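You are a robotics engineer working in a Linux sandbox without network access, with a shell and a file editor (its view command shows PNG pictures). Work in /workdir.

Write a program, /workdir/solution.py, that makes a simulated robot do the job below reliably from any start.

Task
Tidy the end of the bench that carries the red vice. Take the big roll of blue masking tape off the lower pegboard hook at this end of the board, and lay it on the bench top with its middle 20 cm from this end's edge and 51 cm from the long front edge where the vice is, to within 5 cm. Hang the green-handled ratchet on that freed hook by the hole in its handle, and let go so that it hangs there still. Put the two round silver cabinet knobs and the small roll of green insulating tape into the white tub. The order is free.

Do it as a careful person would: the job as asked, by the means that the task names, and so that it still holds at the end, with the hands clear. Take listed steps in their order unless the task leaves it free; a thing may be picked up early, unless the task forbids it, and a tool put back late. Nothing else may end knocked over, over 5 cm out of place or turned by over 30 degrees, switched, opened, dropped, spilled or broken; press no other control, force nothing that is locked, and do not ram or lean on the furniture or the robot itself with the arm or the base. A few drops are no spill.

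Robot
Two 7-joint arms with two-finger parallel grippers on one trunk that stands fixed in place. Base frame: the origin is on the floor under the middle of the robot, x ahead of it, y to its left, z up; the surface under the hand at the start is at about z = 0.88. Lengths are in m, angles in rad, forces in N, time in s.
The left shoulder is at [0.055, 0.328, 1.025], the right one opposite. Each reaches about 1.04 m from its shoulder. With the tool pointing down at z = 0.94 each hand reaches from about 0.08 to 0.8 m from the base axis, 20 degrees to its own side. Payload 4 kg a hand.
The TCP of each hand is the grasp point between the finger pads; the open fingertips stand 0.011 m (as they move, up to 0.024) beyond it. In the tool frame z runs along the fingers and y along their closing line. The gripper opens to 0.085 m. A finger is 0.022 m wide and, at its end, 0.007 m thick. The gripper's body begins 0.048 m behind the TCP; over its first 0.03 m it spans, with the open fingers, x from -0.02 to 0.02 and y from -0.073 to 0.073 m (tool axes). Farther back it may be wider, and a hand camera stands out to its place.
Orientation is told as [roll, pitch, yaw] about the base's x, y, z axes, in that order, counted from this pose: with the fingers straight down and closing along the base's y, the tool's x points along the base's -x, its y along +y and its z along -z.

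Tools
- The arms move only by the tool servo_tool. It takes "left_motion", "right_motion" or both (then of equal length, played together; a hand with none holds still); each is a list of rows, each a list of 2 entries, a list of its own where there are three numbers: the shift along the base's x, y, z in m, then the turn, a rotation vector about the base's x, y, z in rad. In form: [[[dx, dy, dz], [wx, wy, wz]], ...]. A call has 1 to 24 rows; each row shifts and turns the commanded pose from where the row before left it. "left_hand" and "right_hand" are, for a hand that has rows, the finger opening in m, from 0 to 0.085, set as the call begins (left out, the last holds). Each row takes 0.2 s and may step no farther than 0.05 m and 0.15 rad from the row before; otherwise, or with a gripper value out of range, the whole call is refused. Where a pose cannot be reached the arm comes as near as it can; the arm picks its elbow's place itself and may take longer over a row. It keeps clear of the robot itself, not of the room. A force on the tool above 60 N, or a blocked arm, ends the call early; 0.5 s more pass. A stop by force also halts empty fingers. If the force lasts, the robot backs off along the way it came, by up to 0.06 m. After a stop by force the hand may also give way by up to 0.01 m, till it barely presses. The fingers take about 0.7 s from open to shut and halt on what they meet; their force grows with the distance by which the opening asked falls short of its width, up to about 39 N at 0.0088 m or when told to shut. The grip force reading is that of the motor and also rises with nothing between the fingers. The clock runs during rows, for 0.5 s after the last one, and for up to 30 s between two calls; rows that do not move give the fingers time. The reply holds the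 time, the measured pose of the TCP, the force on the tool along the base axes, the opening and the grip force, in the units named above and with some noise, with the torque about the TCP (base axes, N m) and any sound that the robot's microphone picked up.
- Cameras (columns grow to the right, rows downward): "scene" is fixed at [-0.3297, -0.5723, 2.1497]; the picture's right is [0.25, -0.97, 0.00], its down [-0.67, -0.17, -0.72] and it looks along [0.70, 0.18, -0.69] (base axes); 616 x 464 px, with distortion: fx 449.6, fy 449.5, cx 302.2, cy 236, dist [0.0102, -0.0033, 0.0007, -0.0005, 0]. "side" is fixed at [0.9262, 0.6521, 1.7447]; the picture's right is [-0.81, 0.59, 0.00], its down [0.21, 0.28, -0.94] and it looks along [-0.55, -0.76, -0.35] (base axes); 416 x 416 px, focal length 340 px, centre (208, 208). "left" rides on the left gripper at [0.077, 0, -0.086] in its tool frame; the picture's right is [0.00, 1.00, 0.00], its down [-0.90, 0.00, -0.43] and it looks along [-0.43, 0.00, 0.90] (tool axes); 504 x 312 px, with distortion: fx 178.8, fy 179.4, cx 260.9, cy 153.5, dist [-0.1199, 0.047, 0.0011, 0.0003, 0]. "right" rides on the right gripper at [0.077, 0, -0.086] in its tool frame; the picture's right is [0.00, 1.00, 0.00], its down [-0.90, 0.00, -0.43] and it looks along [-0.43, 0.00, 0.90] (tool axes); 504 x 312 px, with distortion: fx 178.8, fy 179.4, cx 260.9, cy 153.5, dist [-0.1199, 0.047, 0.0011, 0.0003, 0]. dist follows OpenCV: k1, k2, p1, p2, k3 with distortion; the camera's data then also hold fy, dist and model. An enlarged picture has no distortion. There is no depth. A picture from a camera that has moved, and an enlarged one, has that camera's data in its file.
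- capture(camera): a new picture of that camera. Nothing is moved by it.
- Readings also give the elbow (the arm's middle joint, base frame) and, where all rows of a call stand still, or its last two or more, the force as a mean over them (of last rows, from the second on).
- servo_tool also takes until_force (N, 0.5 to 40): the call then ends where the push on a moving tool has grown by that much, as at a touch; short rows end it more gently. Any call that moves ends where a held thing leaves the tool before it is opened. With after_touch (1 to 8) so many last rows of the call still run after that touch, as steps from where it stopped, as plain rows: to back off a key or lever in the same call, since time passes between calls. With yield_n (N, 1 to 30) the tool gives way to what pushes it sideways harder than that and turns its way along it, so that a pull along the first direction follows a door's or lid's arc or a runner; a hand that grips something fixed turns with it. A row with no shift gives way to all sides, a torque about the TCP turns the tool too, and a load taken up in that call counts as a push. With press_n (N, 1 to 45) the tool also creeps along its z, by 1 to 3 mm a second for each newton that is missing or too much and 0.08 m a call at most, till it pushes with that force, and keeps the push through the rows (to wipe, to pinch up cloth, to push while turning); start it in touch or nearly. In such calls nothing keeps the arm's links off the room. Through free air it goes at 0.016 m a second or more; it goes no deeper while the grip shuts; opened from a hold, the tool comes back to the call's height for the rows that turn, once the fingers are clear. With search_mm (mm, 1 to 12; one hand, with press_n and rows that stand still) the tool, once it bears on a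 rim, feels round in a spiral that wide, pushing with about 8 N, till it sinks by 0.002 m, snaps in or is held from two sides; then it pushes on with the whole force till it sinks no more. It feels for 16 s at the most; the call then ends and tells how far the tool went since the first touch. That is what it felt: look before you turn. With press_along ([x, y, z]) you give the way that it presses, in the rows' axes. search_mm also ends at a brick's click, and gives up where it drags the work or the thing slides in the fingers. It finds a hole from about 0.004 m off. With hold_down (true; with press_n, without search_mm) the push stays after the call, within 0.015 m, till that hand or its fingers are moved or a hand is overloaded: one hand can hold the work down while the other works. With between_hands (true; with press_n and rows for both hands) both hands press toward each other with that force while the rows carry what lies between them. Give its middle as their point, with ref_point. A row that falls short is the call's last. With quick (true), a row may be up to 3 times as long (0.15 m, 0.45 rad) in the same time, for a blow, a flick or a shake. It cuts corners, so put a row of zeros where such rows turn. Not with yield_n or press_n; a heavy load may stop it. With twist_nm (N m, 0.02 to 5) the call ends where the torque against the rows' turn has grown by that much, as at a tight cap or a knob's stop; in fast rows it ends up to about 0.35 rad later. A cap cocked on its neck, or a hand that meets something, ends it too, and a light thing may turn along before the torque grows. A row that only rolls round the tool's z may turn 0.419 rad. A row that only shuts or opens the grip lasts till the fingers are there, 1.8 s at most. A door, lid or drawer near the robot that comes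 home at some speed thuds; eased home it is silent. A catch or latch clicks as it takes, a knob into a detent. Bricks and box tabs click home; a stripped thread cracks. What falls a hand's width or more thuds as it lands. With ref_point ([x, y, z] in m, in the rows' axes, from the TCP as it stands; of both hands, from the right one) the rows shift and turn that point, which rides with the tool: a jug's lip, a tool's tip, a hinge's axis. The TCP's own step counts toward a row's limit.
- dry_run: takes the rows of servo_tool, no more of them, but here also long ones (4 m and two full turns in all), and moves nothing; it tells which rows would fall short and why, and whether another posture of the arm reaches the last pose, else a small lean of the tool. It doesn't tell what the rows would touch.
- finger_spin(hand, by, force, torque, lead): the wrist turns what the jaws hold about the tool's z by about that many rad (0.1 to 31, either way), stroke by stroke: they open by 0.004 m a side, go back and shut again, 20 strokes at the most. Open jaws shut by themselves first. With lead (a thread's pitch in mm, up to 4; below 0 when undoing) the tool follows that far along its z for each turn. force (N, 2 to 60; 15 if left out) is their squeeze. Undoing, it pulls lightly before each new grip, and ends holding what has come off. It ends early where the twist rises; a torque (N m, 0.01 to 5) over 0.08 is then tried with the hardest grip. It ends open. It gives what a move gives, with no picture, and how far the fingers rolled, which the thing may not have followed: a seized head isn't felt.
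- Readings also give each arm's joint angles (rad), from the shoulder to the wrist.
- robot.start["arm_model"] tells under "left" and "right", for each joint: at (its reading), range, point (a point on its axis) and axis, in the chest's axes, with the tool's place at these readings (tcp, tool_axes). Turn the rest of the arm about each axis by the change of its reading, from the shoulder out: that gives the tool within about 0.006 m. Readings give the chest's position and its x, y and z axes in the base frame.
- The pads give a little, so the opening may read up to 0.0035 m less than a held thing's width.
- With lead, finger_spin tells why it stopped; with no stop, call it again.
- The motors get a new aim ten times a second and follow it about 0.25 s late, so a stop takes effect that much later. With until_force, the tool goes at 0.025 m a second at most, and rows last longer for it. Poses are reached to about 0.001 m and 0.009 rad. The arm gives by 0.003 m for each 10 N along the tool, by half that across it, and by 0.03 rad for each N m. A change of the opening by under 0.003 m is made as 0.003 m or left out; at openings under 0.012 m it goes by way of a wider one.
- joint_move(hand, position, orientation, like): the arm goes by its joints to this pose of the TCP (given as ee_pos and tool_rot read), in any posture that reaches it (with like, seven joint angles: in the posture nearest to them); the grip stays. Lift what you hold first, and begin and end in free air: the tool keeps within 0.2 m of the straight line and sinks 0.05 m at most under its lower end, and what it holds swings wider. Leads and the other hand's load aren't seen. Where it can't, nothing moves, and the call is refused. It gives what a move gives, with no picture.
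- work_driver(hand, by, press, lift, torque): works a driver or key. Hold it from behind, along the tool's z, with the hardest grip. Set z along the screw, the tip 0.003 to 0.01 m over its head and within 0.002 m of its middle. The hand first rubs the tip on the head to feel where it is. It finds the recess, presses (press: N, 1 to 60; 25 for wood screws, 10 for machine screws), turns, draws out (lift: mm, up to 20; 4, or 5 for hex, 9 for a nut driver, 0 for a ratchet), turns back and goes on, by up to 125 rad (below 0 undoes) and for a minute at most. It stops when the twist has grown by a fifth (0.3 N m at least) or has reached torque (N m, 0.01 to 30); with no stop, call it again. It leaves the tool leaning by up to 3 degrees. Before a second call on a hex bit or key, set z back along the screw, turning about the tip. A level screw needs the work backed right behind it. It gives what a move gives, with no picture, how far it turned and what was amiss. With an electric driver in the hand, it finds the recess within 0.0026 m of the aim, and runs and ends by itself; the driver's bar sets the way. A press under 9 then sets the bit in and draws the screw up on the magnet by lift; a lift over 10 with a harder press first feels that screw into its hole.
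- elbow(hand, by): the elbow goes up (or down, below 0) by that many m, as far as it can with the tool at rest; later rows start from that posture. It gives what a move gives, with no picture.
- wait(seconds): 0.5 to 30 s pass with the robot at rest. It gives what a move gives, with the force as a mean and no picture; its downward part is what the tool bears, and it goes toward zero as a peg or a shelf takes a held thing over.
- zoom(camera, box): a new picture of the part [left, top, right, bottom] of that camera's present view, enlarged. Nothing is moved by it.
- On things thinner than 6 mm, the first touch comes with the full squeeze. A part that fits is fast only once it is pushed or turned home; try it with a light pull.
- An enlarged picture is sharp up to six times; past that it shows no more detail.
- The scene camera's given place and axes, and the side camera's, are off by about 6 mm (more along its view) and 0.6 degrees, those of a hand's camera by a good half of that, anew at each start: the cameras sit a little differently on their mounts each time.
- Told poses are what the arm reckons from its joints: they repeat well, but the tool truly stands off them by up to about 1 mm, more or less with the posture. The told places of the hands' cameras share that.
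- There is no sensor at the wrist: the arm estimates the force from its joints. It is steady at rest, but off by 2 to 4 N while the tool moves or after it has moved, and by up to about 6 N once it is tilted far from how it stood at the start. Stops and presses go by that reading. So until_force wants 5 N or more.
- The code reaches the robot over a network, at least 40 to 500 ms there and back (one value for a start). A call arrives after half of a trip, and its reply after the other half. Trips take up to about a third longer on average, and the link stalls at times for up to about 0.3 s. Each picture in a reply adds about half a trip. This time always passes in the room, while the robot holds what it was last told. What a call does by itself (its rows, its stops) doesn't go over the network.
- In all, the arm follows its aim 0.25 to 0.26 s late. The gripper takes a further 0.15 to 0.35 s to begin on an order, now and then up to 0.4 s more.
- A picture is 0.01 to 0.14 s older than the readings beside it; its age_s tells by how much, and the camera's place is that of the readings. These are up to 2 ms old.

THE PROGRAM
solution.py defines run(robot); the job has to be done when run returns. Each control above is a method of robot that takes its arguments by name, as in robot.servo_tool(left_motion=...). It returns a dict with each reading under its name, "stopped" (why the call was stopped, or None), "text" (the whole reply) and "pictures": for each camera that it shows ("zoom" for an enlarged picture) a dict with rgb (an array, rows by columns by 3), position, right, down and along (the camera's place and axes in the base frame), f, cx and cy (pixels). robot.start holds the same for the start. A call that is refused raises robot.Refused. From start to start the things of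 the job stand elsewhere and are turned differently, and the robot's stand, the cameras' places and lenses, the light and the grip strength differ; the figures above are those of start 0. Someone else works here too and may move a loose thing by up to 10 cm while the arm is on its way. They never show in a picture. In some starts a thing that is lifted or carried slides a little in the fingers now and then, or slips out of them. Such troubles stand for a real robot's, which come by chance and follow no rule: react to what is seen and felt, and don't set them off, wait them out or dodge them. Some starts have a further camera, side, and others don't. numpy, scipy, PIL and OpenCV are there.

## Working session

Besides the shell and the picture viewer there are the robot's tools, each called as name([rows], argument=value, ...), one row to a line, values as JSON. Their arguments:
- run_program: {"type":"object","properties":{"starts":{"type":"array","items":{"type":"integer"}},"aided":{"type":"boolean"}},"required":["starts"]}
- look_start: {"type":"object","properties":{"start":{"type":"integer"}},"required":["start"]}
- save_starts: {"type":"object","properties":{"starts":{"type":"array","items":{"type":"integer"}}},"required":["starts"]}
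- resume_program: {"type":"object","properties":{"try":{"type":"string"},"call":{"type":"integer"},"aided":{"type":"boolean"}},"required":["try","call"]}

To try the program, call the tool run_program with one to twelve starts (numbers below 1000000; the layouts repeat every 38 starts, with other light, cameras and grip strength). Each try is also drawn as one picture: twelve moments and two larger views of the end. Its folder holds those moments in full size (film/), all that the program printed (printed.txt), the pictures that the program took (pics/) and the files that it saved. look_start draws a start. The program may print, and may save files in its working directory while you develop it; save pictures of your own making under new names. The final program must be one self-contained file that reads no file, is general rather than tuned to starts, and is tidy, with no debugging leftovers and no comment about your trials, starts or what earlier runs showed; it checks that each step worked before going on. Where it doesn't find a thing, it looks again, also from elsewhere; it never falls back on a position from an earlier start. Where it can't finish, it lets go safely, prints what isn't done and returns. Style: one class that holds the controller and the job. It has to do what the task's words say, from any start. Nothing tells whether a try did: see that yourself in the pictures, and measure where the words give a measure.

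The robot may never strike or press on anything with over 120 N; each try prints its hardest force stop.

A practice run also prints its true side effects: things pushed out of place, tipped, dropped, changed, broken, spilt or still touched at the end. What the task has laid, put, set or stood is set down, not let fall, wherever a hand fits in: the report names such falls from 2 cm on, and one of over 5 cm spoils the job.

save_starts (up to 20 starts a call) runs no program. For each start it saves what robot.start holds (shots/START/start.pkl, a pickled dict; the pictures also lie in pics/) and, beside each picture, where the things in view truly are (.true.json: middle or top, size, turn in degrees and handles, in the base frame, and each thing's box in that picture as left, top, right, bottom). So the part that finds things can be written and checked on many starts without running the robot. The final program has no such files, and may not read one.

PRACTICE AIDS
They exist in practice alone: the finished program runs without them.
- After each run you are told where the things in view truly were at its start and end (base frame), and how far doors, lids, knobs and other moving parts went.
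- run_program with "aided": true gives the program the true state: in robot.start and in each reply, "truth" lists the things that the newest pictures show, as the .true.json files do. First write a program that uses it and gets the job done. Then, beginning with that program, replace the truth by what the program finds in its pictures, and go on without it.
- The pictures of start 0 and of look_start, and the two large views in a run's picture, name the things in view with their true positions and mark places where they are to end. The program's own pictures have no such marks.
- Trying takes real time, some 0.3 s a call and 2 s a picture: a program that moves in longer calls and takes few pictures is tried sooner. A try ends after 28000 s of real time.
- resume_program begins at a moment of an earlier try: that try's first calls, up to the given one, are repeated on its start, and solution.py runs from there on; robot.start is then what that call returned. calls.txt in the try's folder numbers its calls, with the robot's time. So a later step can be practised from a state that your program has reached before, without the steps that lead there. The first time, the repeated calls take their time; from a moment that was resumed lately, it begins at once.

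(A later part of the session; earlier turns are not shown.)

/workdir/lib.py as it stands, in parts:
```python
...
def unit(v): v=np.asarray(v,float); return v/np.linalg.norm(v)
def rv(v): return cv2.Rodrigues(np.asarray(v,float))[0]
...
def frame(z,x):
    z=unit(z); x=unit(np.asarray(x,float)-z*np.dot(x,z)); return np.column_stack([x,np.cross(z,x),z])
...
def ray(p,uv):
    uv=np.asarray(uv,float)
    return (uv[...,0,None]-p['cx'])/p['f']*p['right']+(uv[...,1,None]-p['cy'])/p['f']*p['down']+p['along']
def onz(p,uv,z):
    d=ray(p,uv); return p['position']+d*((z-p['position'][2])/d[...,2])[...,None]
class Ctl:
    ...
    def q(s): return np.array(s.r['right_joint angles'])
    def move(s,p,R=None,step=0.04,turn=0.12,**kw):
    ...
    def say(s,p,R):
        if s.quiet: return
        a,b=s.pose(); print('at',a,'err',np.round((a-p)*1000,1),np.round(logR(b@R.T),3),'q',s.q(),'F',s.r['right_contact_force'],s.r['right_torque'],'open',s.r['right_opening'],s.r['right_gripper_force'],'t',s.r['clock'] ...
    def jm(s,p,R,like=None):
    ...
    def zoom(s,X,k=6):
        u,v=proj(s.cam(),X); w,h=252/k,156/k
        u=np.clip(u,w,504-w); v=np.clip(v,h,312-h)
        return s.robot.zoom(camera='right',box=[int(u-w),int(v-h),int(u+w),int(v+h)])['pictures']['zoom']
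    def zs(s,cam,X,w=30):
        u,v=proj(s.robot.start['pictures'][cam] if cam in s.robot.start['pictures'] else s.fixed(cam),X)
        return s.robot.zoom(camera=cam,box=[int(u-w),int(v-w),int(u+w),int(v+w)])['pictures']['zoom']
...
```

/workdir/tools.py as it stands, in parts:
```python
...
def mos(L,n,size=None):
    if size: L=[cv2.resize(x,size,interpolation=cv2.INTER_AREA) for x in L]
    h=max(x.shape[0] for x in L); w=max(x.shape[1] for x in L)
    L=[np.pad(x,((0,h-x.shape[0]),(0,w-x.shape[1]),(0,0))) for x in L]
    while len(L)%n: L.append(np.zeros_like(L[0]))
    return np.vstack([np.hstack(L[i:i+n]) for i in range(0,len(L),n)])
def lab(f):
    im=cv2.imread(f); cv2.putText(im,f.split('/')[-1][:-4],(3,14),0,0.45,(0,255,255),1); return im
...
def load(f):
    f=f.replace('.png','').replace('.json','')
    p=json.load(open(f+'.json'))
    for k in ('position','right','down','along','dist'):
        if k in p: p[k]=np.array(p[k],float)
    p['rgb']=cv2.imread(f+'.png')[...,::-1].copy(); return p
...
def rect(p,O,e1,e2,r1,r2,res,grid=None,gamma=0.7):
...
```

View /workdir/view/a.png

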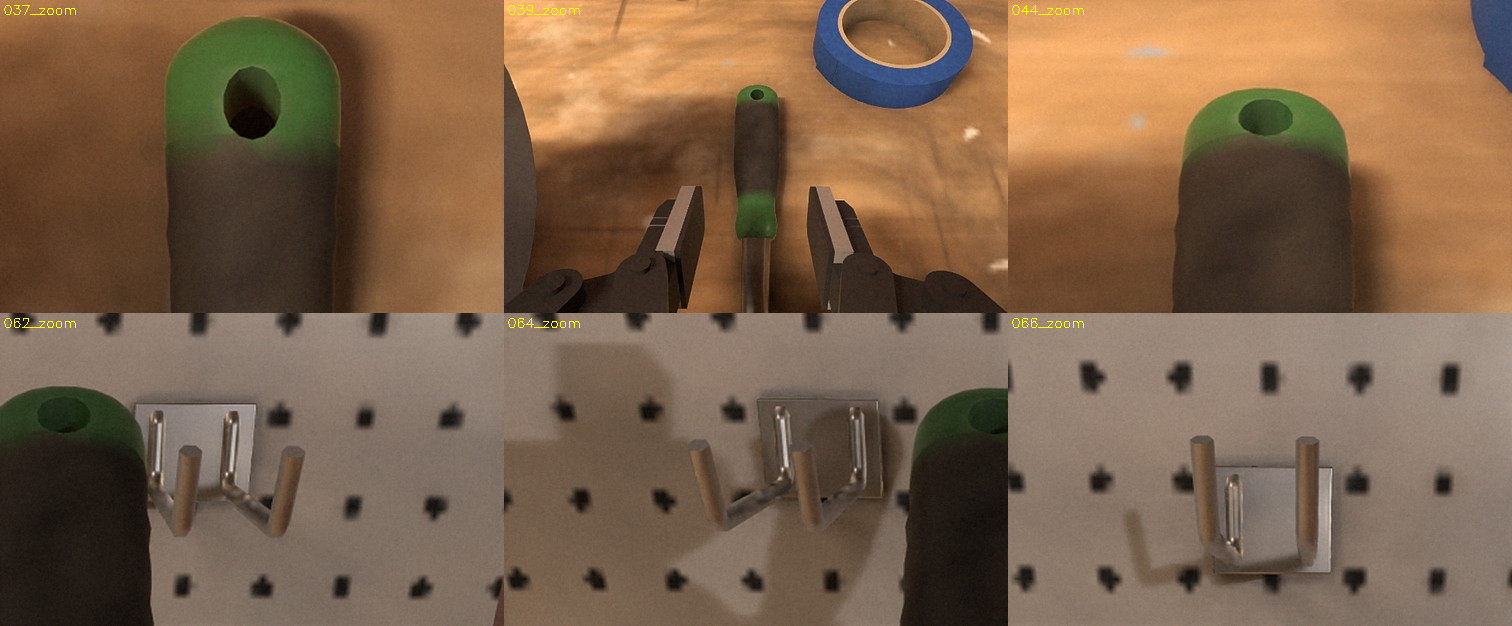

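```bash
cd /workdir; cat > t6.py <<'EOF'
from lib import *; from tools import *
np.set_printoptions(precision=4,suppress=True,linewidth=150)
a,b,c=[load('runs/011_start1/pics/%s_zoom'%n) for n in ('062','064','066')]
print('near',tri([(a,(294,139)),(b,(801-504,132)),(c,(1308-1008,127))]))
print('far',tri([(a,(190,138)),(b,(699-504,131)),(c,(1202-1008,127))]))
a,b,c,d=[load('runs/010_start1/pics/%s_zoom'%n) for n in ('037','039','044','054')]
X,e=tri([(b,(253,94.5)),(c,(257.5,117))]); print(X,e)
print(tri([(a,(252,102)),(c,(257.5,117))]))
for z in (0.902,0.905): 
    X=onz(c,(257.5,117),z); print(X,np.linalg.norm(X-c['position']), 54/c['f']*(X-c['position'])@c['along'])
r=unit(ray(d,(251.5,134)))
print(d['position'], r, d['position']+r*0.188)
EOF
python3 t6.py
```

```text
near (array([ 0.3914, -0.7236,  1.6513]), [array([ 0.6, -1.4]), array([0.9, 1.7]), array([-1.3, -0.4])])
far (array([ 0.4136, -0.7246,  1.6513]), [array([ 0.4, -1.5]), array([0.8, 1.7]), array([-1. , -0.3])])
[ 0.5001 -0.5574  0.9082] [array([0.6, 0. ]), array([-2.5, -0.1])]
(array([ 0.5002, -0.5603,  0.906 ]), [array([2.9, 0. ]), array([-2.7, -0. ])])
[ 0.4997 -0.5655  0.902 ] 0.1902480476207747 0.009356321681208962
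[ 0.4997 -0.5616  0.905 ] 0.18534053134508835 0.00911497202477193
[ 0.3908 -0.4876  1.6818] [-0.0009 -0.9947 -0.1028] [ 0.3906 -0.6746  1.6625]
```

```bash
cd /workdir; cat > e.py <<'EOF'
def run(robot):
    np.set_printoptions(precision=4,suppress=True,linewidth=170)
    c=Ctl(robot)
    b=np.radians(55); Rt=frame([0,-np.sin(b),-np.cos(b)],[0,0,1])
    Re=lambda e: rv([-np.radians(90-e),0,0])@Rt
    Rk=Re(58); n=np.array([0,0.53,0.848])
    h=Rk.T@(np.array([0.3906,-0.6726,1.6627])-0.011*n-[0.3911,-0.5698,1.6002])
    tip=np.array([0.3914,-0.724,1.6513]); u=np.array([0,0.41,0.912]); v=np.array([0,0.9976,0.07]); bend=tip-0.02*u
    wire=lambda s: tip-s*u if s<0.02 else bend-(s-0.02)*v
    def pose(s,L=0.018):
        B,T=wire(s+L/2),wire(s-L/2); C=0.5*(B+T)*0.5+0.5*wire(s); d=T-B
        e=min(58,np.degrees(np.arctan2(d[2],d[1]))); R=Re(e); return C-R@h,R,C,e
    p,R,C,e=pose(-0.02); c.move(p+[0,0.03,0.005],R); c.move(p,R,step=0.01); c.zoom(C); c.zs('scene',C,25)
    for s in (-0.008,-0.002,0.004,0.008,0.012,0.015,0.018,0.021,0.024,0.027,0.03,0.036):
        p,R,C,e=pose(s); print('s',s,'e',e)
        c.move(p,R,step=0.003,turn=0.05); print(robot.wait(seconds=0.5)['right_contact_force']); c.zoom(C); c.zs('scene',C,25)
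        if np.linalg.norm(c.r['right_contact_force'])>25 or c.r['stopped']: break
EOF
cat lib.py e.py > solution.py
```

```text
(no output)
```

resume_program(try="runs/010_start1", call=46)

```text
start 1: the program ran to its end; ended at 102 s after 54 calls; force stops 0; side effects: ratchet is still touched; picture: runs/012_start1/film.png
truly, at the start (base frame, m): masking tape middle [0.402, -0.794, 1.591], turned -11.0 degrees; ratchet middle [0.396, -0.448, 0.896], turned 44.0 degrees; bottom right pegboard hook top [0.402, -0.761, 1.629], turned 180.0 degrees; insulating tape middle [0.438, -0.289, 0.889], turned -11.0 degrees; weighing tub inside top [0.643, -0.212, 0.883], turned -114.0 degrees; cabinet knob middle [0.345, -0.33, 0.892], turned -28.0 degrees; cabinet knob middle [0.451, -0.172, 0.892], turned -45.0 degrees; vice jaw middle [0.34, -0.097, 0.958], slid to 0.0 (shut 0.0, open 0.064); weighing tub middle [0.643, -0.212, 0.905], turned -114.0 degrees; vice screw handle middle [0.316, -0.007, 0.93], turned to 0.0 degrees (shut 0.0, open 3840.0); bench grinder wheels middle [0.77, -0.43, 1.005], turned to 0.0 degrees (shut 0.0, open 180.0)
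truly, at the end (base frame, m): masking tape middle [0.4, -0.619, 0.892], turned -72.0 degrees; ratchet middle [0.392, -0.736, 1.537], turned -93.0 degrees; bottom right pegboard hook top [0.402, -0.761, 1.629], turned 180.0 degrees; insulating tape middle [0.438, -0.289, 0.889], turned -11.0 degrees; weighing tub inside top [0.643, -0.212, 0.883], turned -114.0 degrees; cabinet knob middle [0.345, -0.33, 0.892], turned -28.0 degrees; cabinet knob middle [0.451, -0.172, 0.892], turned -45.0 degrees; cross screwdriver middle [0.402, -0.799, 1.788], turned -124.0 degrees; rubber mallet middle [0.733, -0.8, 1.73], turned 89.0 degrees; vice screw handle middle [0.316, -0.007, 0.93], turned to 0.0 degrees (shut 0.0, open 3840.0)
truly, parts that move: vice jaw slides from 0 (shut) to 64 (open) mm: 0 at the start, 0 to 0 on the way, 0 at the end; vice screw handle turns from 0 (shut) to 3840 (open) degrees: 0 at the start, 0 to 0 on the way, 0 at the end; bench grinder wheels turns from 0 (shut) to 180 (open) degrees: 0 at the start, 0 to 0 on the way, 0 at the end
2  -0.6139  1.6003] err [0.1 0.6 0.3] [-0.002  0.001  0.   ] q [-0.176  0.194 -0.38   0.787  1.7    1.723 -0.97 ] F [0.4, 1.5, -4.7] [-0.66, -0.04, -0.24] open 0.0164 34.5 t 65.9
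[1.0, 0.8, -4.8]
s 0.004 e 58
at [ 0.3921 -0.6164  1.5953] err [0.2 0.6 0.8] [-0.002  0.    -0.001] q [-0.19   0.185 -0.379  0.819  1.686  1.714 -0.993] F [0.5, 1.2, -4.0] [-0.45, 0.04, -0.14] open 0.0164 35.2 t 68.6
[0.5, 1.2, -4.2]
s 0.008 e 58
at [ 0.3918 -0.6177  1.5917] err [-0.1  0.9  0.9] [ 0.    -0.001  0.   ] q [-0.197  0.178 -0.377  0.838  1.676  1.71  -1.007] F [-0.3, 0.7, -4.2] [-0.53, -0.03, -0.16] open 0.0164 35.2 t 71.3
[0.5, 0.2, -4.1]
s 0.012 e 58
at [ 0.3915 -0.6197  1.5883] err [-0.4  0.7  0.9] [-0.001 -0.001 -0.002] q [-0.208  0.171 -0.375  0.859  1.665  1.703 -1.023] F [0.0, 2.0, -2.9] [-0.36, -0.05, -0.07] open 0.0164 35.8 t 74.0
[0.1, 1.7, -3.2]
s 0.015 e 53.28667704824124
at [ 0.3918 -0.6264  1.5775] err [-0.1  0.4  1. ] [ 0.006  0.006 -0.001] q [-0.251  0.122 -0.358  1.04   1.674  1.639 -1.145] F [-0.8, 1.3, -3.8] [-0.44, -0.03, -0.04] open 0.0164 34.5 t 77.3
[-0.7, 1.2, -3.7]
s 0.018 e 42.4740358825046
at [ 0.3915 -0.6413  1.5564] err [-0.4  0.7  0.4] [0.004 0.007 0.002] q [-0.314  0.058 -0.307  1.37   1.799  1.529 -1.424] F [0.8, 0.6, -4.8] [-0.55, -0.16, -0.26] open 0.0164 35.0 t 81.4
[1.2, 1.0, -5.0]
s 0.021 e 31.09831897861187
at [ 0.3926 -0.6609  1.5378] err [ 0.7  0.7 -0.3] [0.003 0.009 0.001] q [-0.375  0.059 -0.246  1.613  2.011  1.489 -1.705] F [1.1, 2.6, -3.8] [-0.25, -0.03, -0.28] open 0.0164 35.1 t 85.5
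[1.1, 2.7, -3.8]
s 0.024 e 20.01213924592442
at [ 0.3913 -0.6837  1.5267] err [-0.6  0.3  1.6] [-0.    -0.    -0.003] q [-0.445  0.117 -0.169  1.758  2.251  1.532 -1.97 ] F [0.2, 1.7, -4.7] [-0.19, -0.13, -0.27] open 0.0164 35.2 t 90.3
[1.2, 2.2, -4.3]
s 0.027 e 9.950161809324005
at [ 0.3911 -0.706   1.5172] err [-0.8  0.4  0.5] [0.002 0.003 0.   ] q [-0.522  0.202 -0.093  1.824  2.461  1.618 -2.178] F [-0.2, 2.4, -4.6] [-0.07, 0.11, -0.16] open 0.0164 35.2 t 94.2
[0.0, 2.4, -4.3]
s 0.03 e 4.013774627360974
at [ 0.391  -0.7206  1.5136] err [-0.9  0.7  0.4] [ 0.003  0.007 -0.005] q [-0.606  0.271 -0.089  1.824  2.581  1.689 -2.264] F [-0.4, 2.9, -6.7] [-0.22, 0.03, -0.25] open 0.0164 34.4 t 97.7
[0.0, 2.4, -6.4]
s 0.036 e 4.013774627360268
at [ 0.3918 -0.7265  1.5136] err [-0.1  0.8  0.8] [-0.004  0.008 -0.004] q [-0.614  0.281 -0.08   1.813  2.592  1.684 -2.276] F [1.9, 4.7, -5.9] [-0.18, -0.12, -0.37] open 0.0164 34.8 t 100.6
[1.9, 4.6, -5.8]
```

```bash
cd /workdir; cat runs/012_start1/printed.txt | sed 's/q \[[^]]*\]//' | cut -c1-160; python3 - <<'EOF'
from tools import *
F=sorted(glob.glob('runs/012_start1/pics/*zoom.png'))[-26:]
L=[lab(f) for f in F]
hand=[x[:280,100:400] for x in L if x.shape[1]==504]; sc=[cv2.resize(x[60:430,110:506],(300,280)) for x in L if x.shape[1]==616]
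cv2.imwrite('view/a.png',mos([np.vstack(z) for z in zip(hand,sc)],7))
EOF
```

```text
at [ 0.3929 -0.576   1.6214] err [1.  1.2 0. ] [-0.001  0.001  0.   ]  F [0.8, 0.1, -5.3] [-0.55, -0.11, -0.3] open 0.0164 34.9 t 59.5
at [ 0.392  -0.6063  1.6162] err [ 0.1  0.9 -0.2] [-0.001 -0.     0.   ]  F [0.1, 1.2, -5.5] [-0.67, -0.06, -0.15] open 0.0164 34.8 t 61.0
s -0.008 e 58
at [ 0.3917 -0.6118  1.606 ] err [-0.2  0.3  0.6] [ 0.    -0.    -0.001]  F [1.6, -0.4, -4.0] [-0.39, -0.1, -0.4] open 0.0164 34.2 t 63.2
[1.6, -0.5, -4.1]
s -0.002 e 58
at [ 0.392  -0.6139  1.6003] err [0.1 0.6 0.3] [-0.002  0.001  0.   ]  F [0.4, 1.5, -4.7] [-0.66, -0.04, -0.24] open 0.0164 34.5 t 65.9
[1.0, 0.8, -4.8]
s 0.004 e 58
at [ 0.3921 -0.6164  1.5953] err [0.2 0.6 0.8] [-0.002  0.    -0.001]  F [0.5, 1.2, -4.0] [-0.45, 0.04, -0.14] open 0.0164 35.2 t 68.6
[0.5, 1.2, -4.2]
s 0.008 e 58
at [ 0.3918 -0.6177  1.5917] err [-0.1  0.9  0.9] [ 0.    -0.001  0.   ]  F [-0.3, 0.7, -4.2] [-0.53, -0.03, -0.16] open 0.0164 35.2 t 71.3
[0.5, 0.2, -4.1]
s 0.012 e 58
at [ 0.3915 -0.6197  1.5883] err [-0.4  0.7  0.9] [-0.001 -0.001 -0.002]  F [0.0, 2.0, -2.9] [-0.36, -0.05, -0.07] open 0.0164 35.8 t 74.0
[0.1, 1.7, -3.2]
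s 0.015 e 53.28667704824124
at [ 0.3918 -0.6264  1.5775] err [-0.1  0.4  1. ] [ 0.006  0.006 -0.001]  F [-0.8, 1.3, -3.8] [-0.44, -0.03, -0.04] open 0.0164 34.5 t 77.3
[-0.7, 1.2, -3.7]
s 0.018 e 42.4740358825046
at [ 0.3915 -0.6413  1.5564] err [-0.4  0.7  0.4] [0.004 0.007 0.002]  F [0.8, 0.6, -4.8] [-0.55, -0.16, -0.26] open 0.0164 35.0 t 81.4
[1.2, 1.0, -5.0]
s 0.021 e 31.09831897861187
at [ 0.3926 -0.6609  1.5378] err [ 0.7  0.7 -0.3] [0.003 0.009 0.001]  F [1.1, 2.6, -3.8] [-0.25, -0.03, -0.28] open 0.0164 35.1 t 85.5
[1.1, 2.7, -3.8]
s 0.024 e 20.01213924592442
at [ 0.3913 -0.6837  1.5267] err [-0.6  0.3  1.6] [-0.    -0.    -0.003]  F [0.2, 1.7, -4.7] [-0.19, -0.13, -0.27] open 0.0164 35.2 t 90.3
[1.2, 2.2, -4.3]
s 0.027 e 9.950161809324005
at [ 0.3911 -0.706   1.5172] err [-0.8  0.4  0.5] [0.002 0.003 0.   ]  F [-0.2, 2.4, -4.6] [-0.07, 0.11, -0.16] open 0.0164 35.2 t 94.2
[0.0, 2.4, -4.3]
s 0.03 e 4.013774627360974
at [ 0.391  -0.7206  1.5136] err [-0.9  0.7  0.4] [ 0.003  0.007 -0.005]  F [-0.4, 2.9, -6.7] [-0.22, 0.03, -0.25] open 0.0164 34.4 t 97.7
[0.0, 2.4, -6.4]
s 0.036 e 4.013774627360268
at [ 0.3918 -0.7265  1.5136] err [-0.1  0.8  0.8] [-0.004  0.008 -0.004]  F [1.9, 4.7, -5.9] [-0.18, -0.12, -0.37] open 0.0164 34.8 t 100.6
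[1.9, 4.6, -5.8]
```

View /workdir/view/a.png

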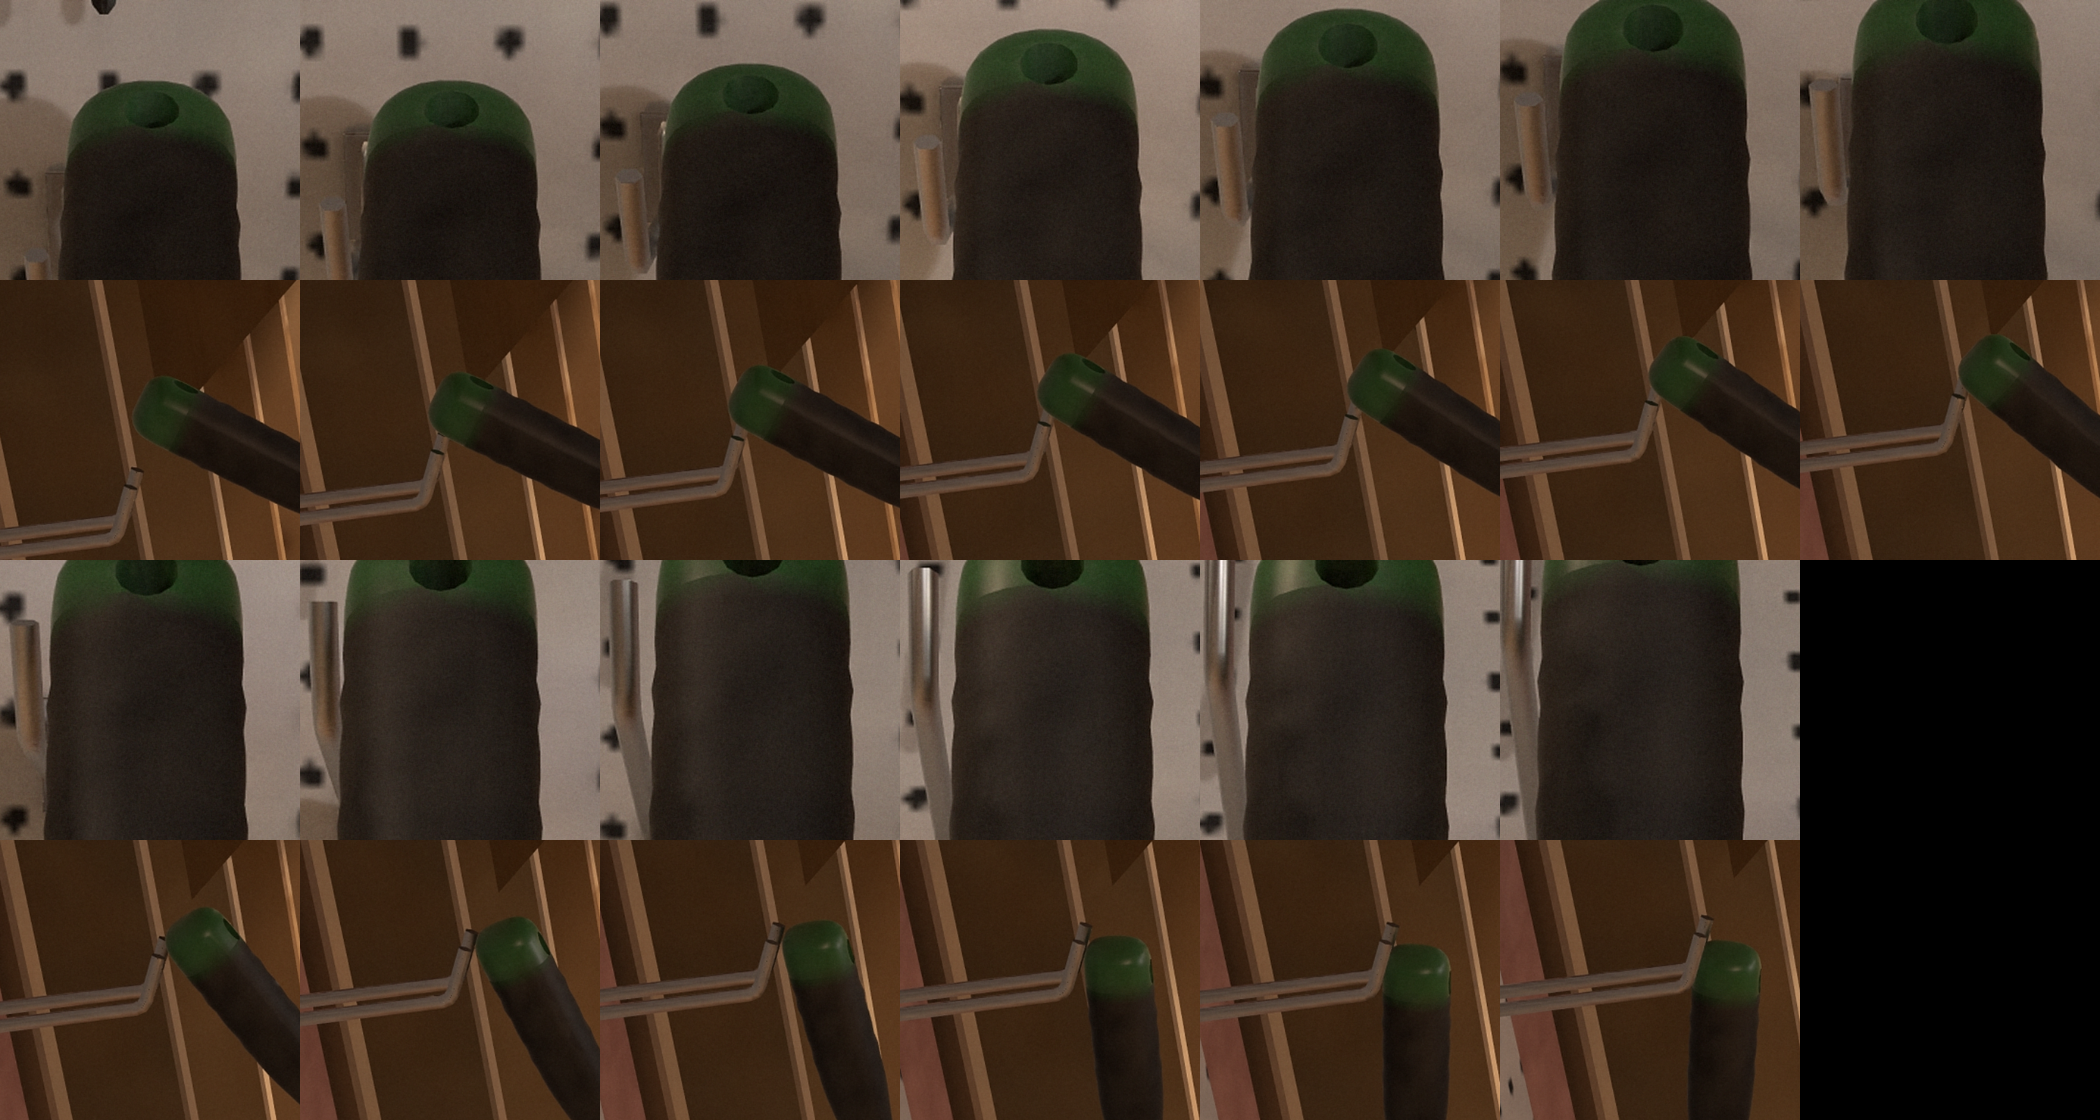

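```bash
cd /workdir; cat > t7.py <<'EOF'
from lib import *; from tools import *
F=[f for f in sorted(glob.glob('runs/012_start1/pics/*zoom.png'))[-26:]]
sc=[load(f) for f in F[1::2]]
L=[rect(sc[i],[0.3914,-0.724,1.6513],[0,1,0],[0,0,-1],(-0.025,0.035),(-0.04,0.025),0.0001,0.005,0.5) for i in (0,1,3)]
cv2.imwrite('view/a.png',np.hstack(L))
print(sc[0]['position'])
EOF
python3 t7.py
```

```text
[ 1.3744 -0.5863  1.9128]
```

View /workdir/view/a.png

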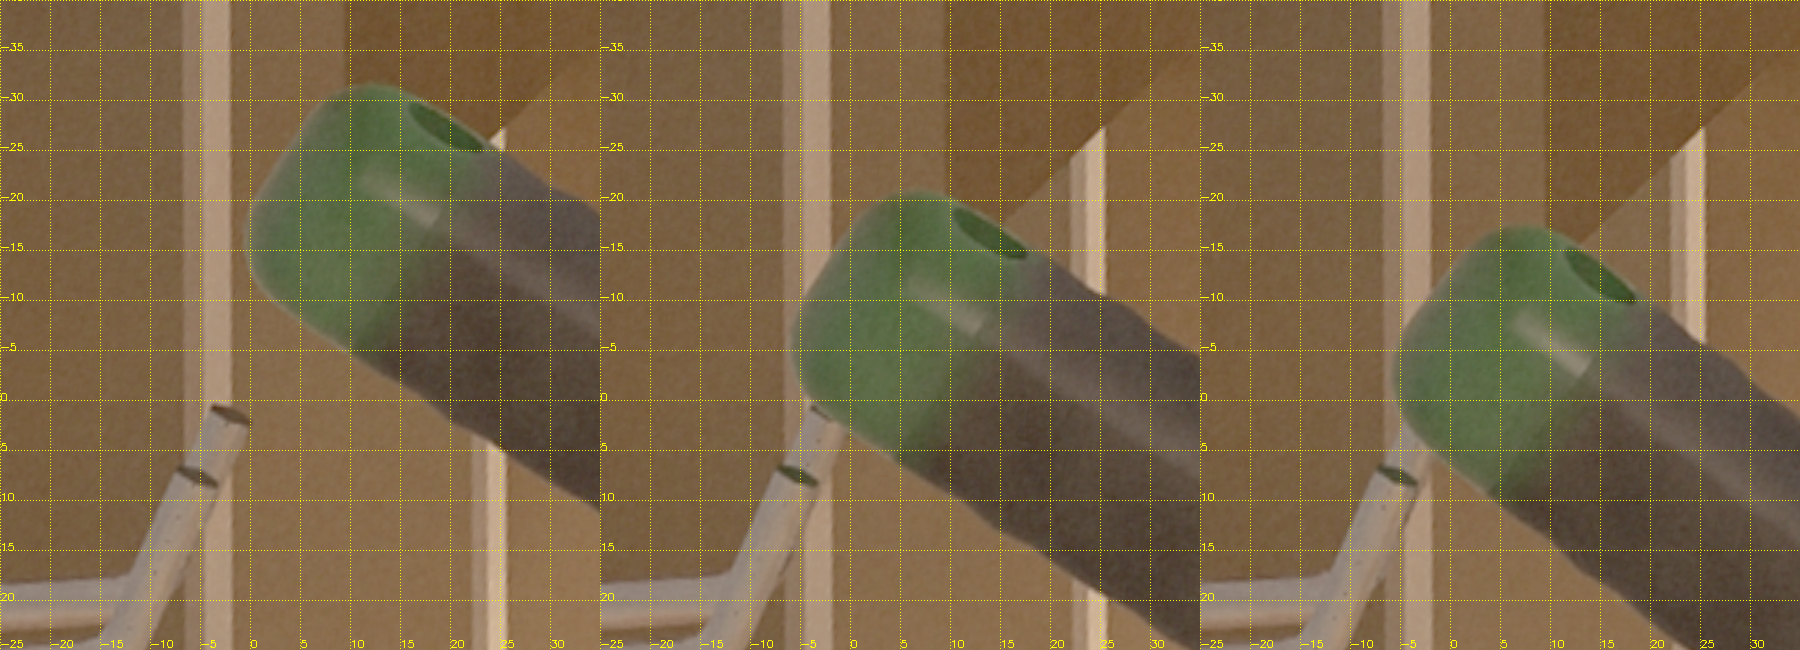

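```bash
cd /workdir; sed -i 's/np.array(\[0.3906,-0.6726,1.6627\])/np.array([0.3906,-0.6662,1.6635])/' e.py; cat lib.py e.py > solution.py; cat > show.py <<'EOF'
from lib import *; from tools import *
run=sorted(glob.glob('runs/*'))[-1]; n=int(sys.argv[1])
F=sorted(glob.glob(run+'/pics/*zoom.png'))[-2*n:]
L=[load(f) for f in F]
hand=[x['rgb'][:280,100:400,::-1] for x in L if x['rgb'].shape[1]==504]
sc=[rect(x,[0.3914,-0.726,1.6498],[0,1,0],[0,0,-1],(-0.04,0.035),(-0.03,0.04),0.00025,0.01,0.5)[:280,:300] for x in L if x['rgb'].shape[1]==616]
cv2.imwrite('view/a.png',mos([np.vstack(z) for z in zip(hand,sc)],7))
EOF
sed -i "s/print('at',a,/print('at',/; s/,'q',s.q(),'F'/,'F'/" solution.py
```

```text
(no output)
```

resume_program(try="runs/010_start1", call=46)

```text
start 1: the program ran to its end; ended at 87 s after 38 calls; force stops 0; side effects: ratchet is still touched; ratchet does not stay where it was left; picture: runs/013_start1/film.png
truly, at the start (base frame, m): masking tape middle [0.402, -0.794, 1.591], turned -11.0 degrees; ratchet middle [0.396, -0.448, 0.896], turned 44.0 degrees; bottom right pegboard hook top [0.402, -0.761, 1.629], turned 180.0 degrees; insulating tape middle [0.438, -0.289, 0.889], turned -11.0 degrees; weighing tub inside top [0.643, -0.212, 0.883], turned -114.0 degrees; cabinet knob middle [0.345, -0.33, 0.892], turned -28.0 degrees; cabinet knob middle [0.451, -0.172, 0.892], turned -45.0 degrees; vice jaw middle [0.34, -0.097, 0.958], slid to 0.0 (shut 0.0, open 0.064); weighing tub middle [0.643, -0.212, 0.905], turned -114.0 degrees; vice screw handle middle [0.316, -0.007, 0.93], turned to 0.0 degrees (shut 0.0, open 3840.0); bench grinder wheels middle [0.77, -0.43, 1.005], turned to 0.0 degrees (shut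 0.0, open 180.0)
truly, at the end (base frame, m): masking tape middle [0.4, -0.619, 0.892], turned -72.0 degrees; ratchet middle [0.39, -0.665, 1.576], turned 92.0 degrees; bottom right pegboard hook top [0.402, -0.761, 1.629], turned 180.0 degrees; insulating tape middle [0.438, -0.289, 0.889], turned -11.0 degrees; weighing tub inside top [0.643, -0.212, 0.883], turned -114.0 degrees; cabinet knob middle [0.345, -0.33, 0.892], turned -28.0 degrees; cabinet knob middle [0.451, -0.172, 0.892], turned -45.0 degrees; cross screwdriver middle [0.402, -0.799, 1.788], turned -124.0 degrees; rubber mallet middle [0.733, -0.8, 1.73], turned 89.0 degrees; vice screw handle middle [0.316, -0.007, 0.93], turned to 0.0 degrees (shut 0.0, open 3840.0)
truly, parts that move: vice jaw slides from 0 (shut) to 64 (open) mm: 0 at the start, 0 to 0 on the way, 0 at the end; vice screw handle turns from 0 (shut) to 3840 (open) degrees: 0 at the start, 0 to 0 on the way, 0 at the end; bench grinder wheels turns from 0 (shut) to 180 (open) degrees: 0 at the start, 0 to 0 on the way, 0 at the end
at err [0.5 0.6 0.3] [-0.001  0.    -0.001] F [1.0, 0.1, -4.7] [-0.49, -0.09, -0.32] open 0.0164 34.8 t 59.5
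at err [-0.2  0.7  0.2] [-0.001 -0.    -0.002] F [0.1, 0.8, -4.9] [-0.57, -0.08, -0.17] open 0.0164 34.7 t 61.0
s -0.008 e 58
at err [-0.1 -0.   0.6] [-0.001 -0.001 -0.001] F [1.1, 0.7, -4.3] [-0.44, -0.11, -0.37] open 0.0164 34.6 t 63.2
[1.2, 0.7, -4.4]
s -0.002 e 58
at err [-0.1  0.4  1.1] [0. 0. 0.] F [1.2, 1.7, -4.0] [-0.4, -0.01, -0.39] open 0.0164 34.5 t 65.9
[0.9, 1.7, -4.3]
s 0.004 e 58
at err [-0.3  1.   0.9] [ 0.    -0.     0.002] F [1.2, 0.7, -4.7] [-0.43, 0.06, -0.25] open 0.0164 35.2 t 68.6
[1.5, 0.3, -5.3]
s 0.008 e 58
at err [0.2 0.8 0.9] [ 0.    -0.    -0.001] F [0.5, -0.2, -6.1] [-0.68, 0.03, -0.23] open 0.0164 34.8 t 71.3
[-0.3, 0.2, -5.8]
s 0.012 e 58
at err [-0.5  0.8  0.8] [0. 0. 0.] F [1.8, 1.1, -4.2] [-0.41, -0.11, -0.29] open 0.0164 35.1 t 74.0
[0.9, 0.9, -4.8]
s 0.015 e 53.28667704824124
at err [-0.4  0.6  0.3] [0.    0.004 0.   ] F [0.6, 1.0, -3.5] [-0.29, -0.04, -0.2] open 0.0164 35.1 t 77.3
[0.5, 0.9, -3.2]
s 0.018 e 42.4740358825046
at err [-0.4  8.7  7. ] [-0.008 -0.006  0.011] F [1.5, 13.5, 2.6] [-0.71, -0.14, -0.11] open 0.0164 34.8 t 81.5
[1.4, 13.3, 2.6]
s 0.021 e 31.09831897861187
at err [-2.3 26.6 20.3] [ 0.081 -0.011  0.032] F [2.3, 37.2, 32.2] [2.92, 0.1, -0.47] open 0.0164 34.7 t 85.6
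[0.8, 37.5, 30.4]
```

```bash
cd /workdir; python3 show.py 13
```

```text
(no output)
```

View /workdir/view/a.png

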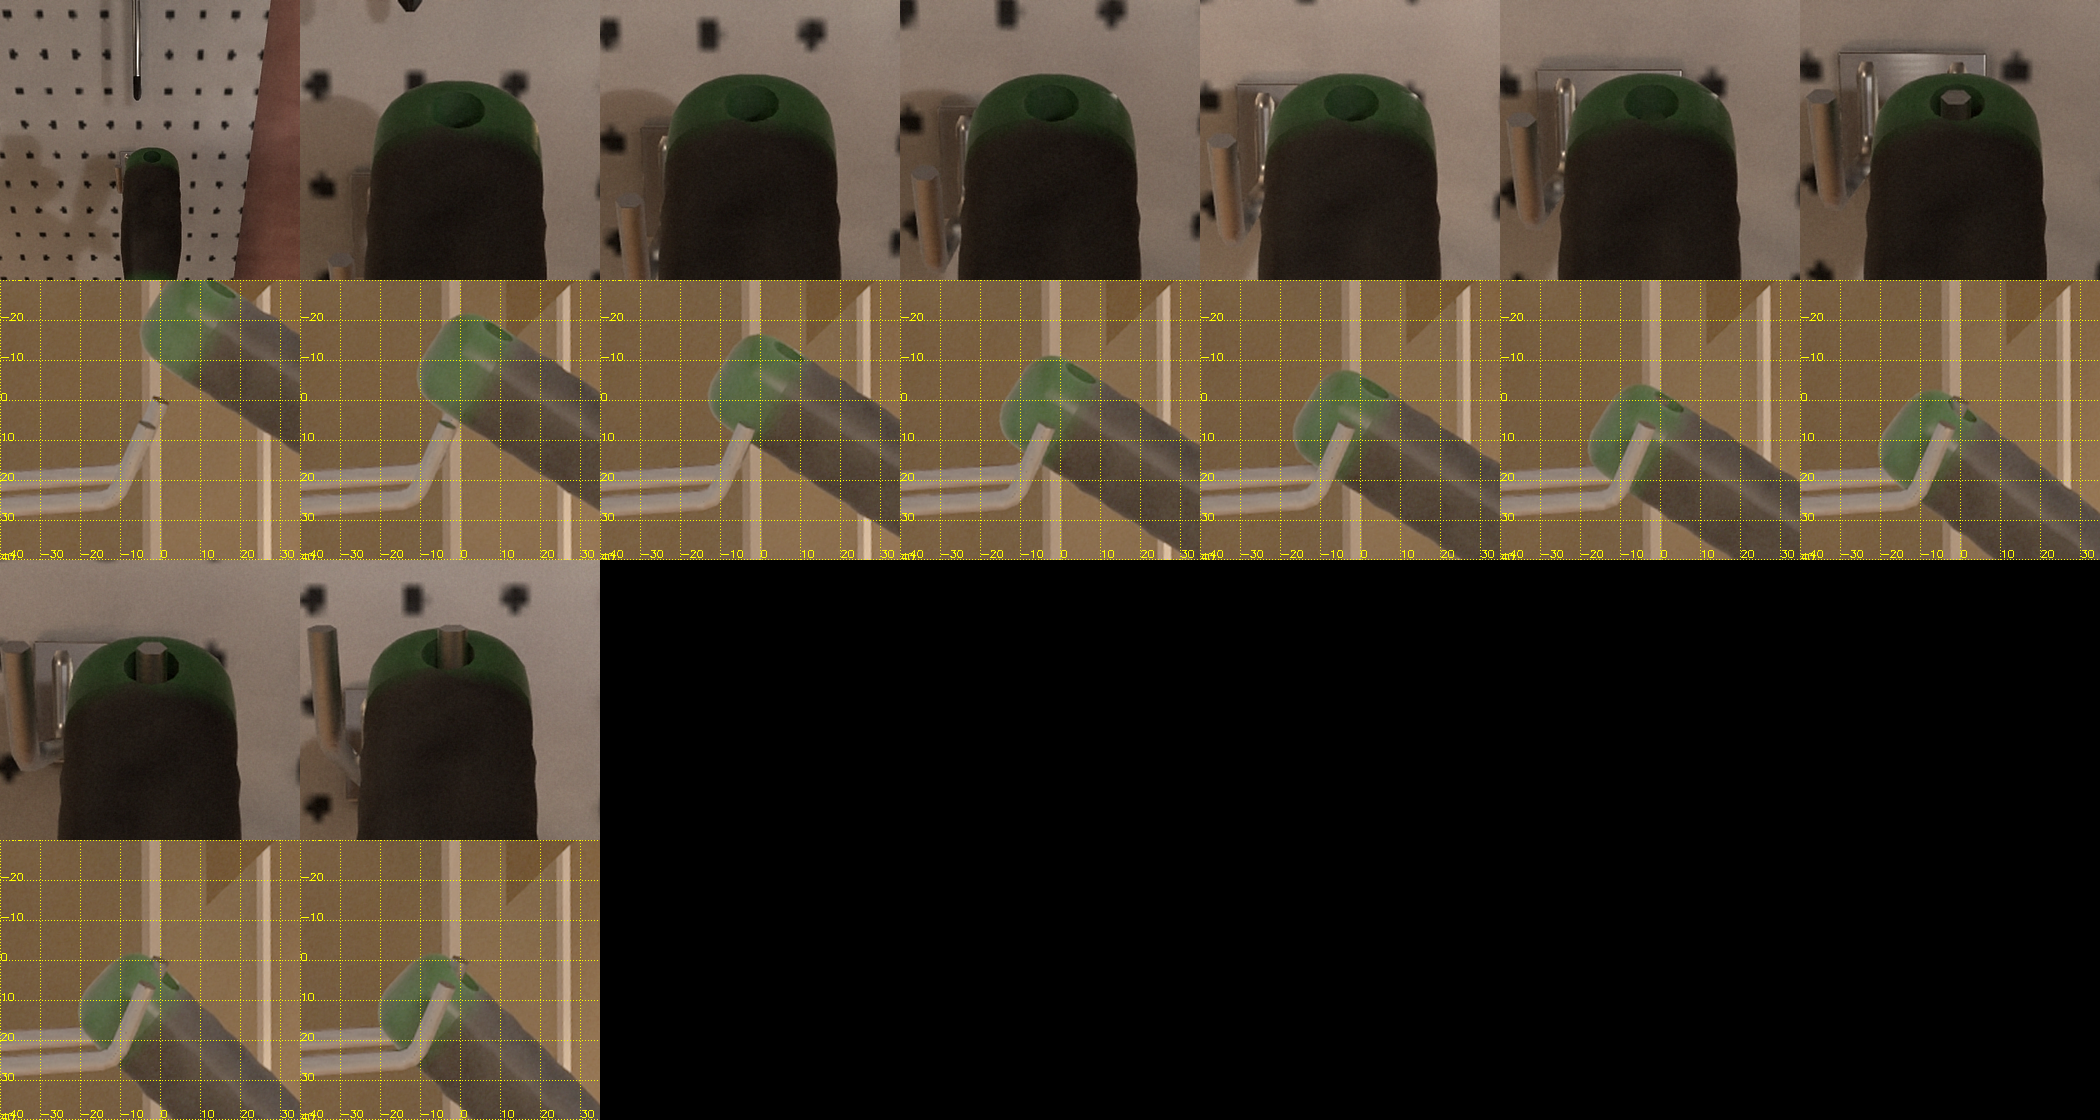

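```bash
cd /workdir
sed -n 46,80p runs/013_start1/calls.txt | tr '\n' ';'
cat > e.py <<'EOF'
def run(robot):
    np.set_printoptions(precision=4,suppress=True,linewidth=170)
    c=Ctl(robot); c.quiet=True
    p,R=c.pose(); C=np.array([0.3914,-0.728,1.642])
    n=np.array([0,0.53,0.848]); a=np.array([0,0.848,-0.53]); sx=np.array([1.,0,0])
    for k in range(8):
        d=np.cos(k*np.pi/4)*sx+np.sin(k*np.pi/4)*a
        for m in (0.004,0.007):
            c.move(p+m*d,R,step=0.002); q=c.pose()[0]-p; F=np.array(c.r['right_contact_force'])
            print(k,m,np.round([q@sx*1e3,q@a*1e3,q@n*1e3],1),np.round([F@sx,F@a,F@n],1))
        c.zoom(C); c.zs('scene',C,25)
        c.move(p,R,step=0.004)
EOF
cat lib.py e.py > solution.py
```

```text
46 58.3 s zoom;47 58.6 s capture;48 59.5 s servo_tool;49 61.0 s servo_tool;50 61.1 s zoom;51 61.4 s capture;52 61.6 s zoom;53 63.2 s servo_tool;54 64.3 s wait;55 64.5 s zoom;56 64.7 s zoom;57 65.9 s servo_tool;58 67.1 s wait;59 67.2 s zoom;60 67.5 s zoom;61 68.6 s servo_tool;62 69.8 s wait;63 70.0 s zoom;64 70.2 s zoom;65 71.3 s servo_tool;66 72.5 s wait;67 72.7 s zoom;68 72.9 s zoom;69 74.0 s servo_tool;70 75.2 s wait;71 75.3 s zoom;72 75.6 s zoom;73 77.3 s servo_tool;74 78.5 s wait;75 78.7 s zoom;76 78.9 s zoom;77 81.5 s servo_tool;78 82.6 s wait;79 82.8 s zoom;80 83.0 s zoom;
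```

resume_program(try="runs/013_start1", call=65)

```text
start 1: the program ran to its end; ended at 103 s after 42 calls; force stops 0; side effects: ratchet is still touched; picture: runs/014_start1/film.png
truly, at the start (base frame, m): masking tape middle [0.402, -0.794, 1.591], turned -11.0 degrees; ratchet middle [0.396, -0.448, 0.896], turned 44.0 degrees; bottom right pegboard hook top [0.402, -0.761, 1.629], turned 180.0 degrees; insulating tape middle [0.438, -0.289, 0.889], turned -11.0 degrees; weighing tub inside top [0.643, -0.212, 0.883], turned -114.0 degrees; cabinet knob middle [0.345, -0.33, 0.892], turned -28.0 degrees; cabinet knob middle [0.451, -0.172, 0.892], turned -45.0 degrees; vice jaw middle [0.34, -0.097, 0.958], slid to 0.0 (shut 0.0, open 0.064); weighing tub middle [0.643, -0.212, 0.905], turned -114.0 degrees; vice screw handle middle [0.316, -0.007, 0.93], turned to 0.0 degrees (shut 0.0, open 3840.0); bench grinder wheels middle [0.77, -0.43, 1.005], turned to 0.0 degrees (shut 0.0, open 180.0)
truly, at the end (base frame, m): masking tape middle [0.4, -0.619, 0.892], turned -72.0 degrees; ratchet middle [0.392, -0.651, 1.597], turned 88.0 degrees; bottom right pegboard hook top [0.402, -0.761, 1.629], turned 180.0 degrees; insulating tape middle [0.438, -0.289, 0.889], turned -11.0 degrees; weighing tub inside top [0.643, -0.212, 0.883], turned -114.0 degrees; cabinet knob middle [0.345, -0.33, 0.892], turned -28.0 degrees; cabinet knob middle [0.451, -0.172, 0.892], turned -45.0 degrees; cross screwdriver middle [0.402, -0.799, 1.788], turned -124.0 degrees; rubber mallet middle [0.733, -0.8, 1.73], turned 89.0 degrees; vice screw handle middle [0.316, -0.007, 0.93], turned to 0.0 degrees (shut 0.0, open 3840.0)
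truly, parts that move: vice jaw slides from 0 (shut) to 64 (open) mm: 0 at the start, 0 to 0 on the way, 0 at the end; vice screw handle turns from 0 (shut) to 3840 (open) degrees: 0 at the start, 0 to 0 on the way, 0 at the end; bench grinder wheels turns from 0 (shut) to 180 (open) degrees: 0 at the start, 0 to 0 on the way, 0 at the end
0 0.004 [ 2.4  0.  -0.2] [-1.1  4.6 -3.7]
0 0.007 [5.3 0.2 0. ] [-3.1  3.  -2.9]
1 0.004 [ 1.4  1.3 -0.6] [-0.1  0.1 -4.5]
1 0.007 [ 2.3  1.6 -0.8] [-1.8 -3.4 -3.6]
2 0.004 [-0.8  1.6 -0.7] [ 3.1 -2.3 -4.3]
2 0.007 [-2.3  1.7 -1.2] [ 3.3 -9.1 -2. ]
3 0.004 [-2.6  1.7 -0.6] [ 1.7 -0.3 -3.5]
3 0.007 [-4.9  2.  -1.1] [ 2.6 -5.8 -3.9]
4 0.004 [-4.3  0.5 -0.3] [-1.   3.1 -3.3]
4 0.007 [-6.3  0.6 -0.6] [ 3.7  2.3 -3.7]
5 0.004 [-2.2 -0.6 -0.3] [-0.2  9.3 -3. ]
5 0.007 [-2.7 -0.7 -0.4] [ 0.  11.1 -3. ]
6 0.004 [ 0.1 -0.6 -0. ] [ 0.   8.6 -1.8]
6 0.007 [ 1.7 -1.   0.1] [-1.4 14.7 -1.2]
7 0.004 [ 2.1 -0.9 -0.4] [-2.3  7.1 -4.4]
7 0.007 [ 4.3 -1.   0.2] [-3.3 11.9 -2.7]
```

```bash
cd /workdir; python3 show.py 8
```

```text
(no output)
```

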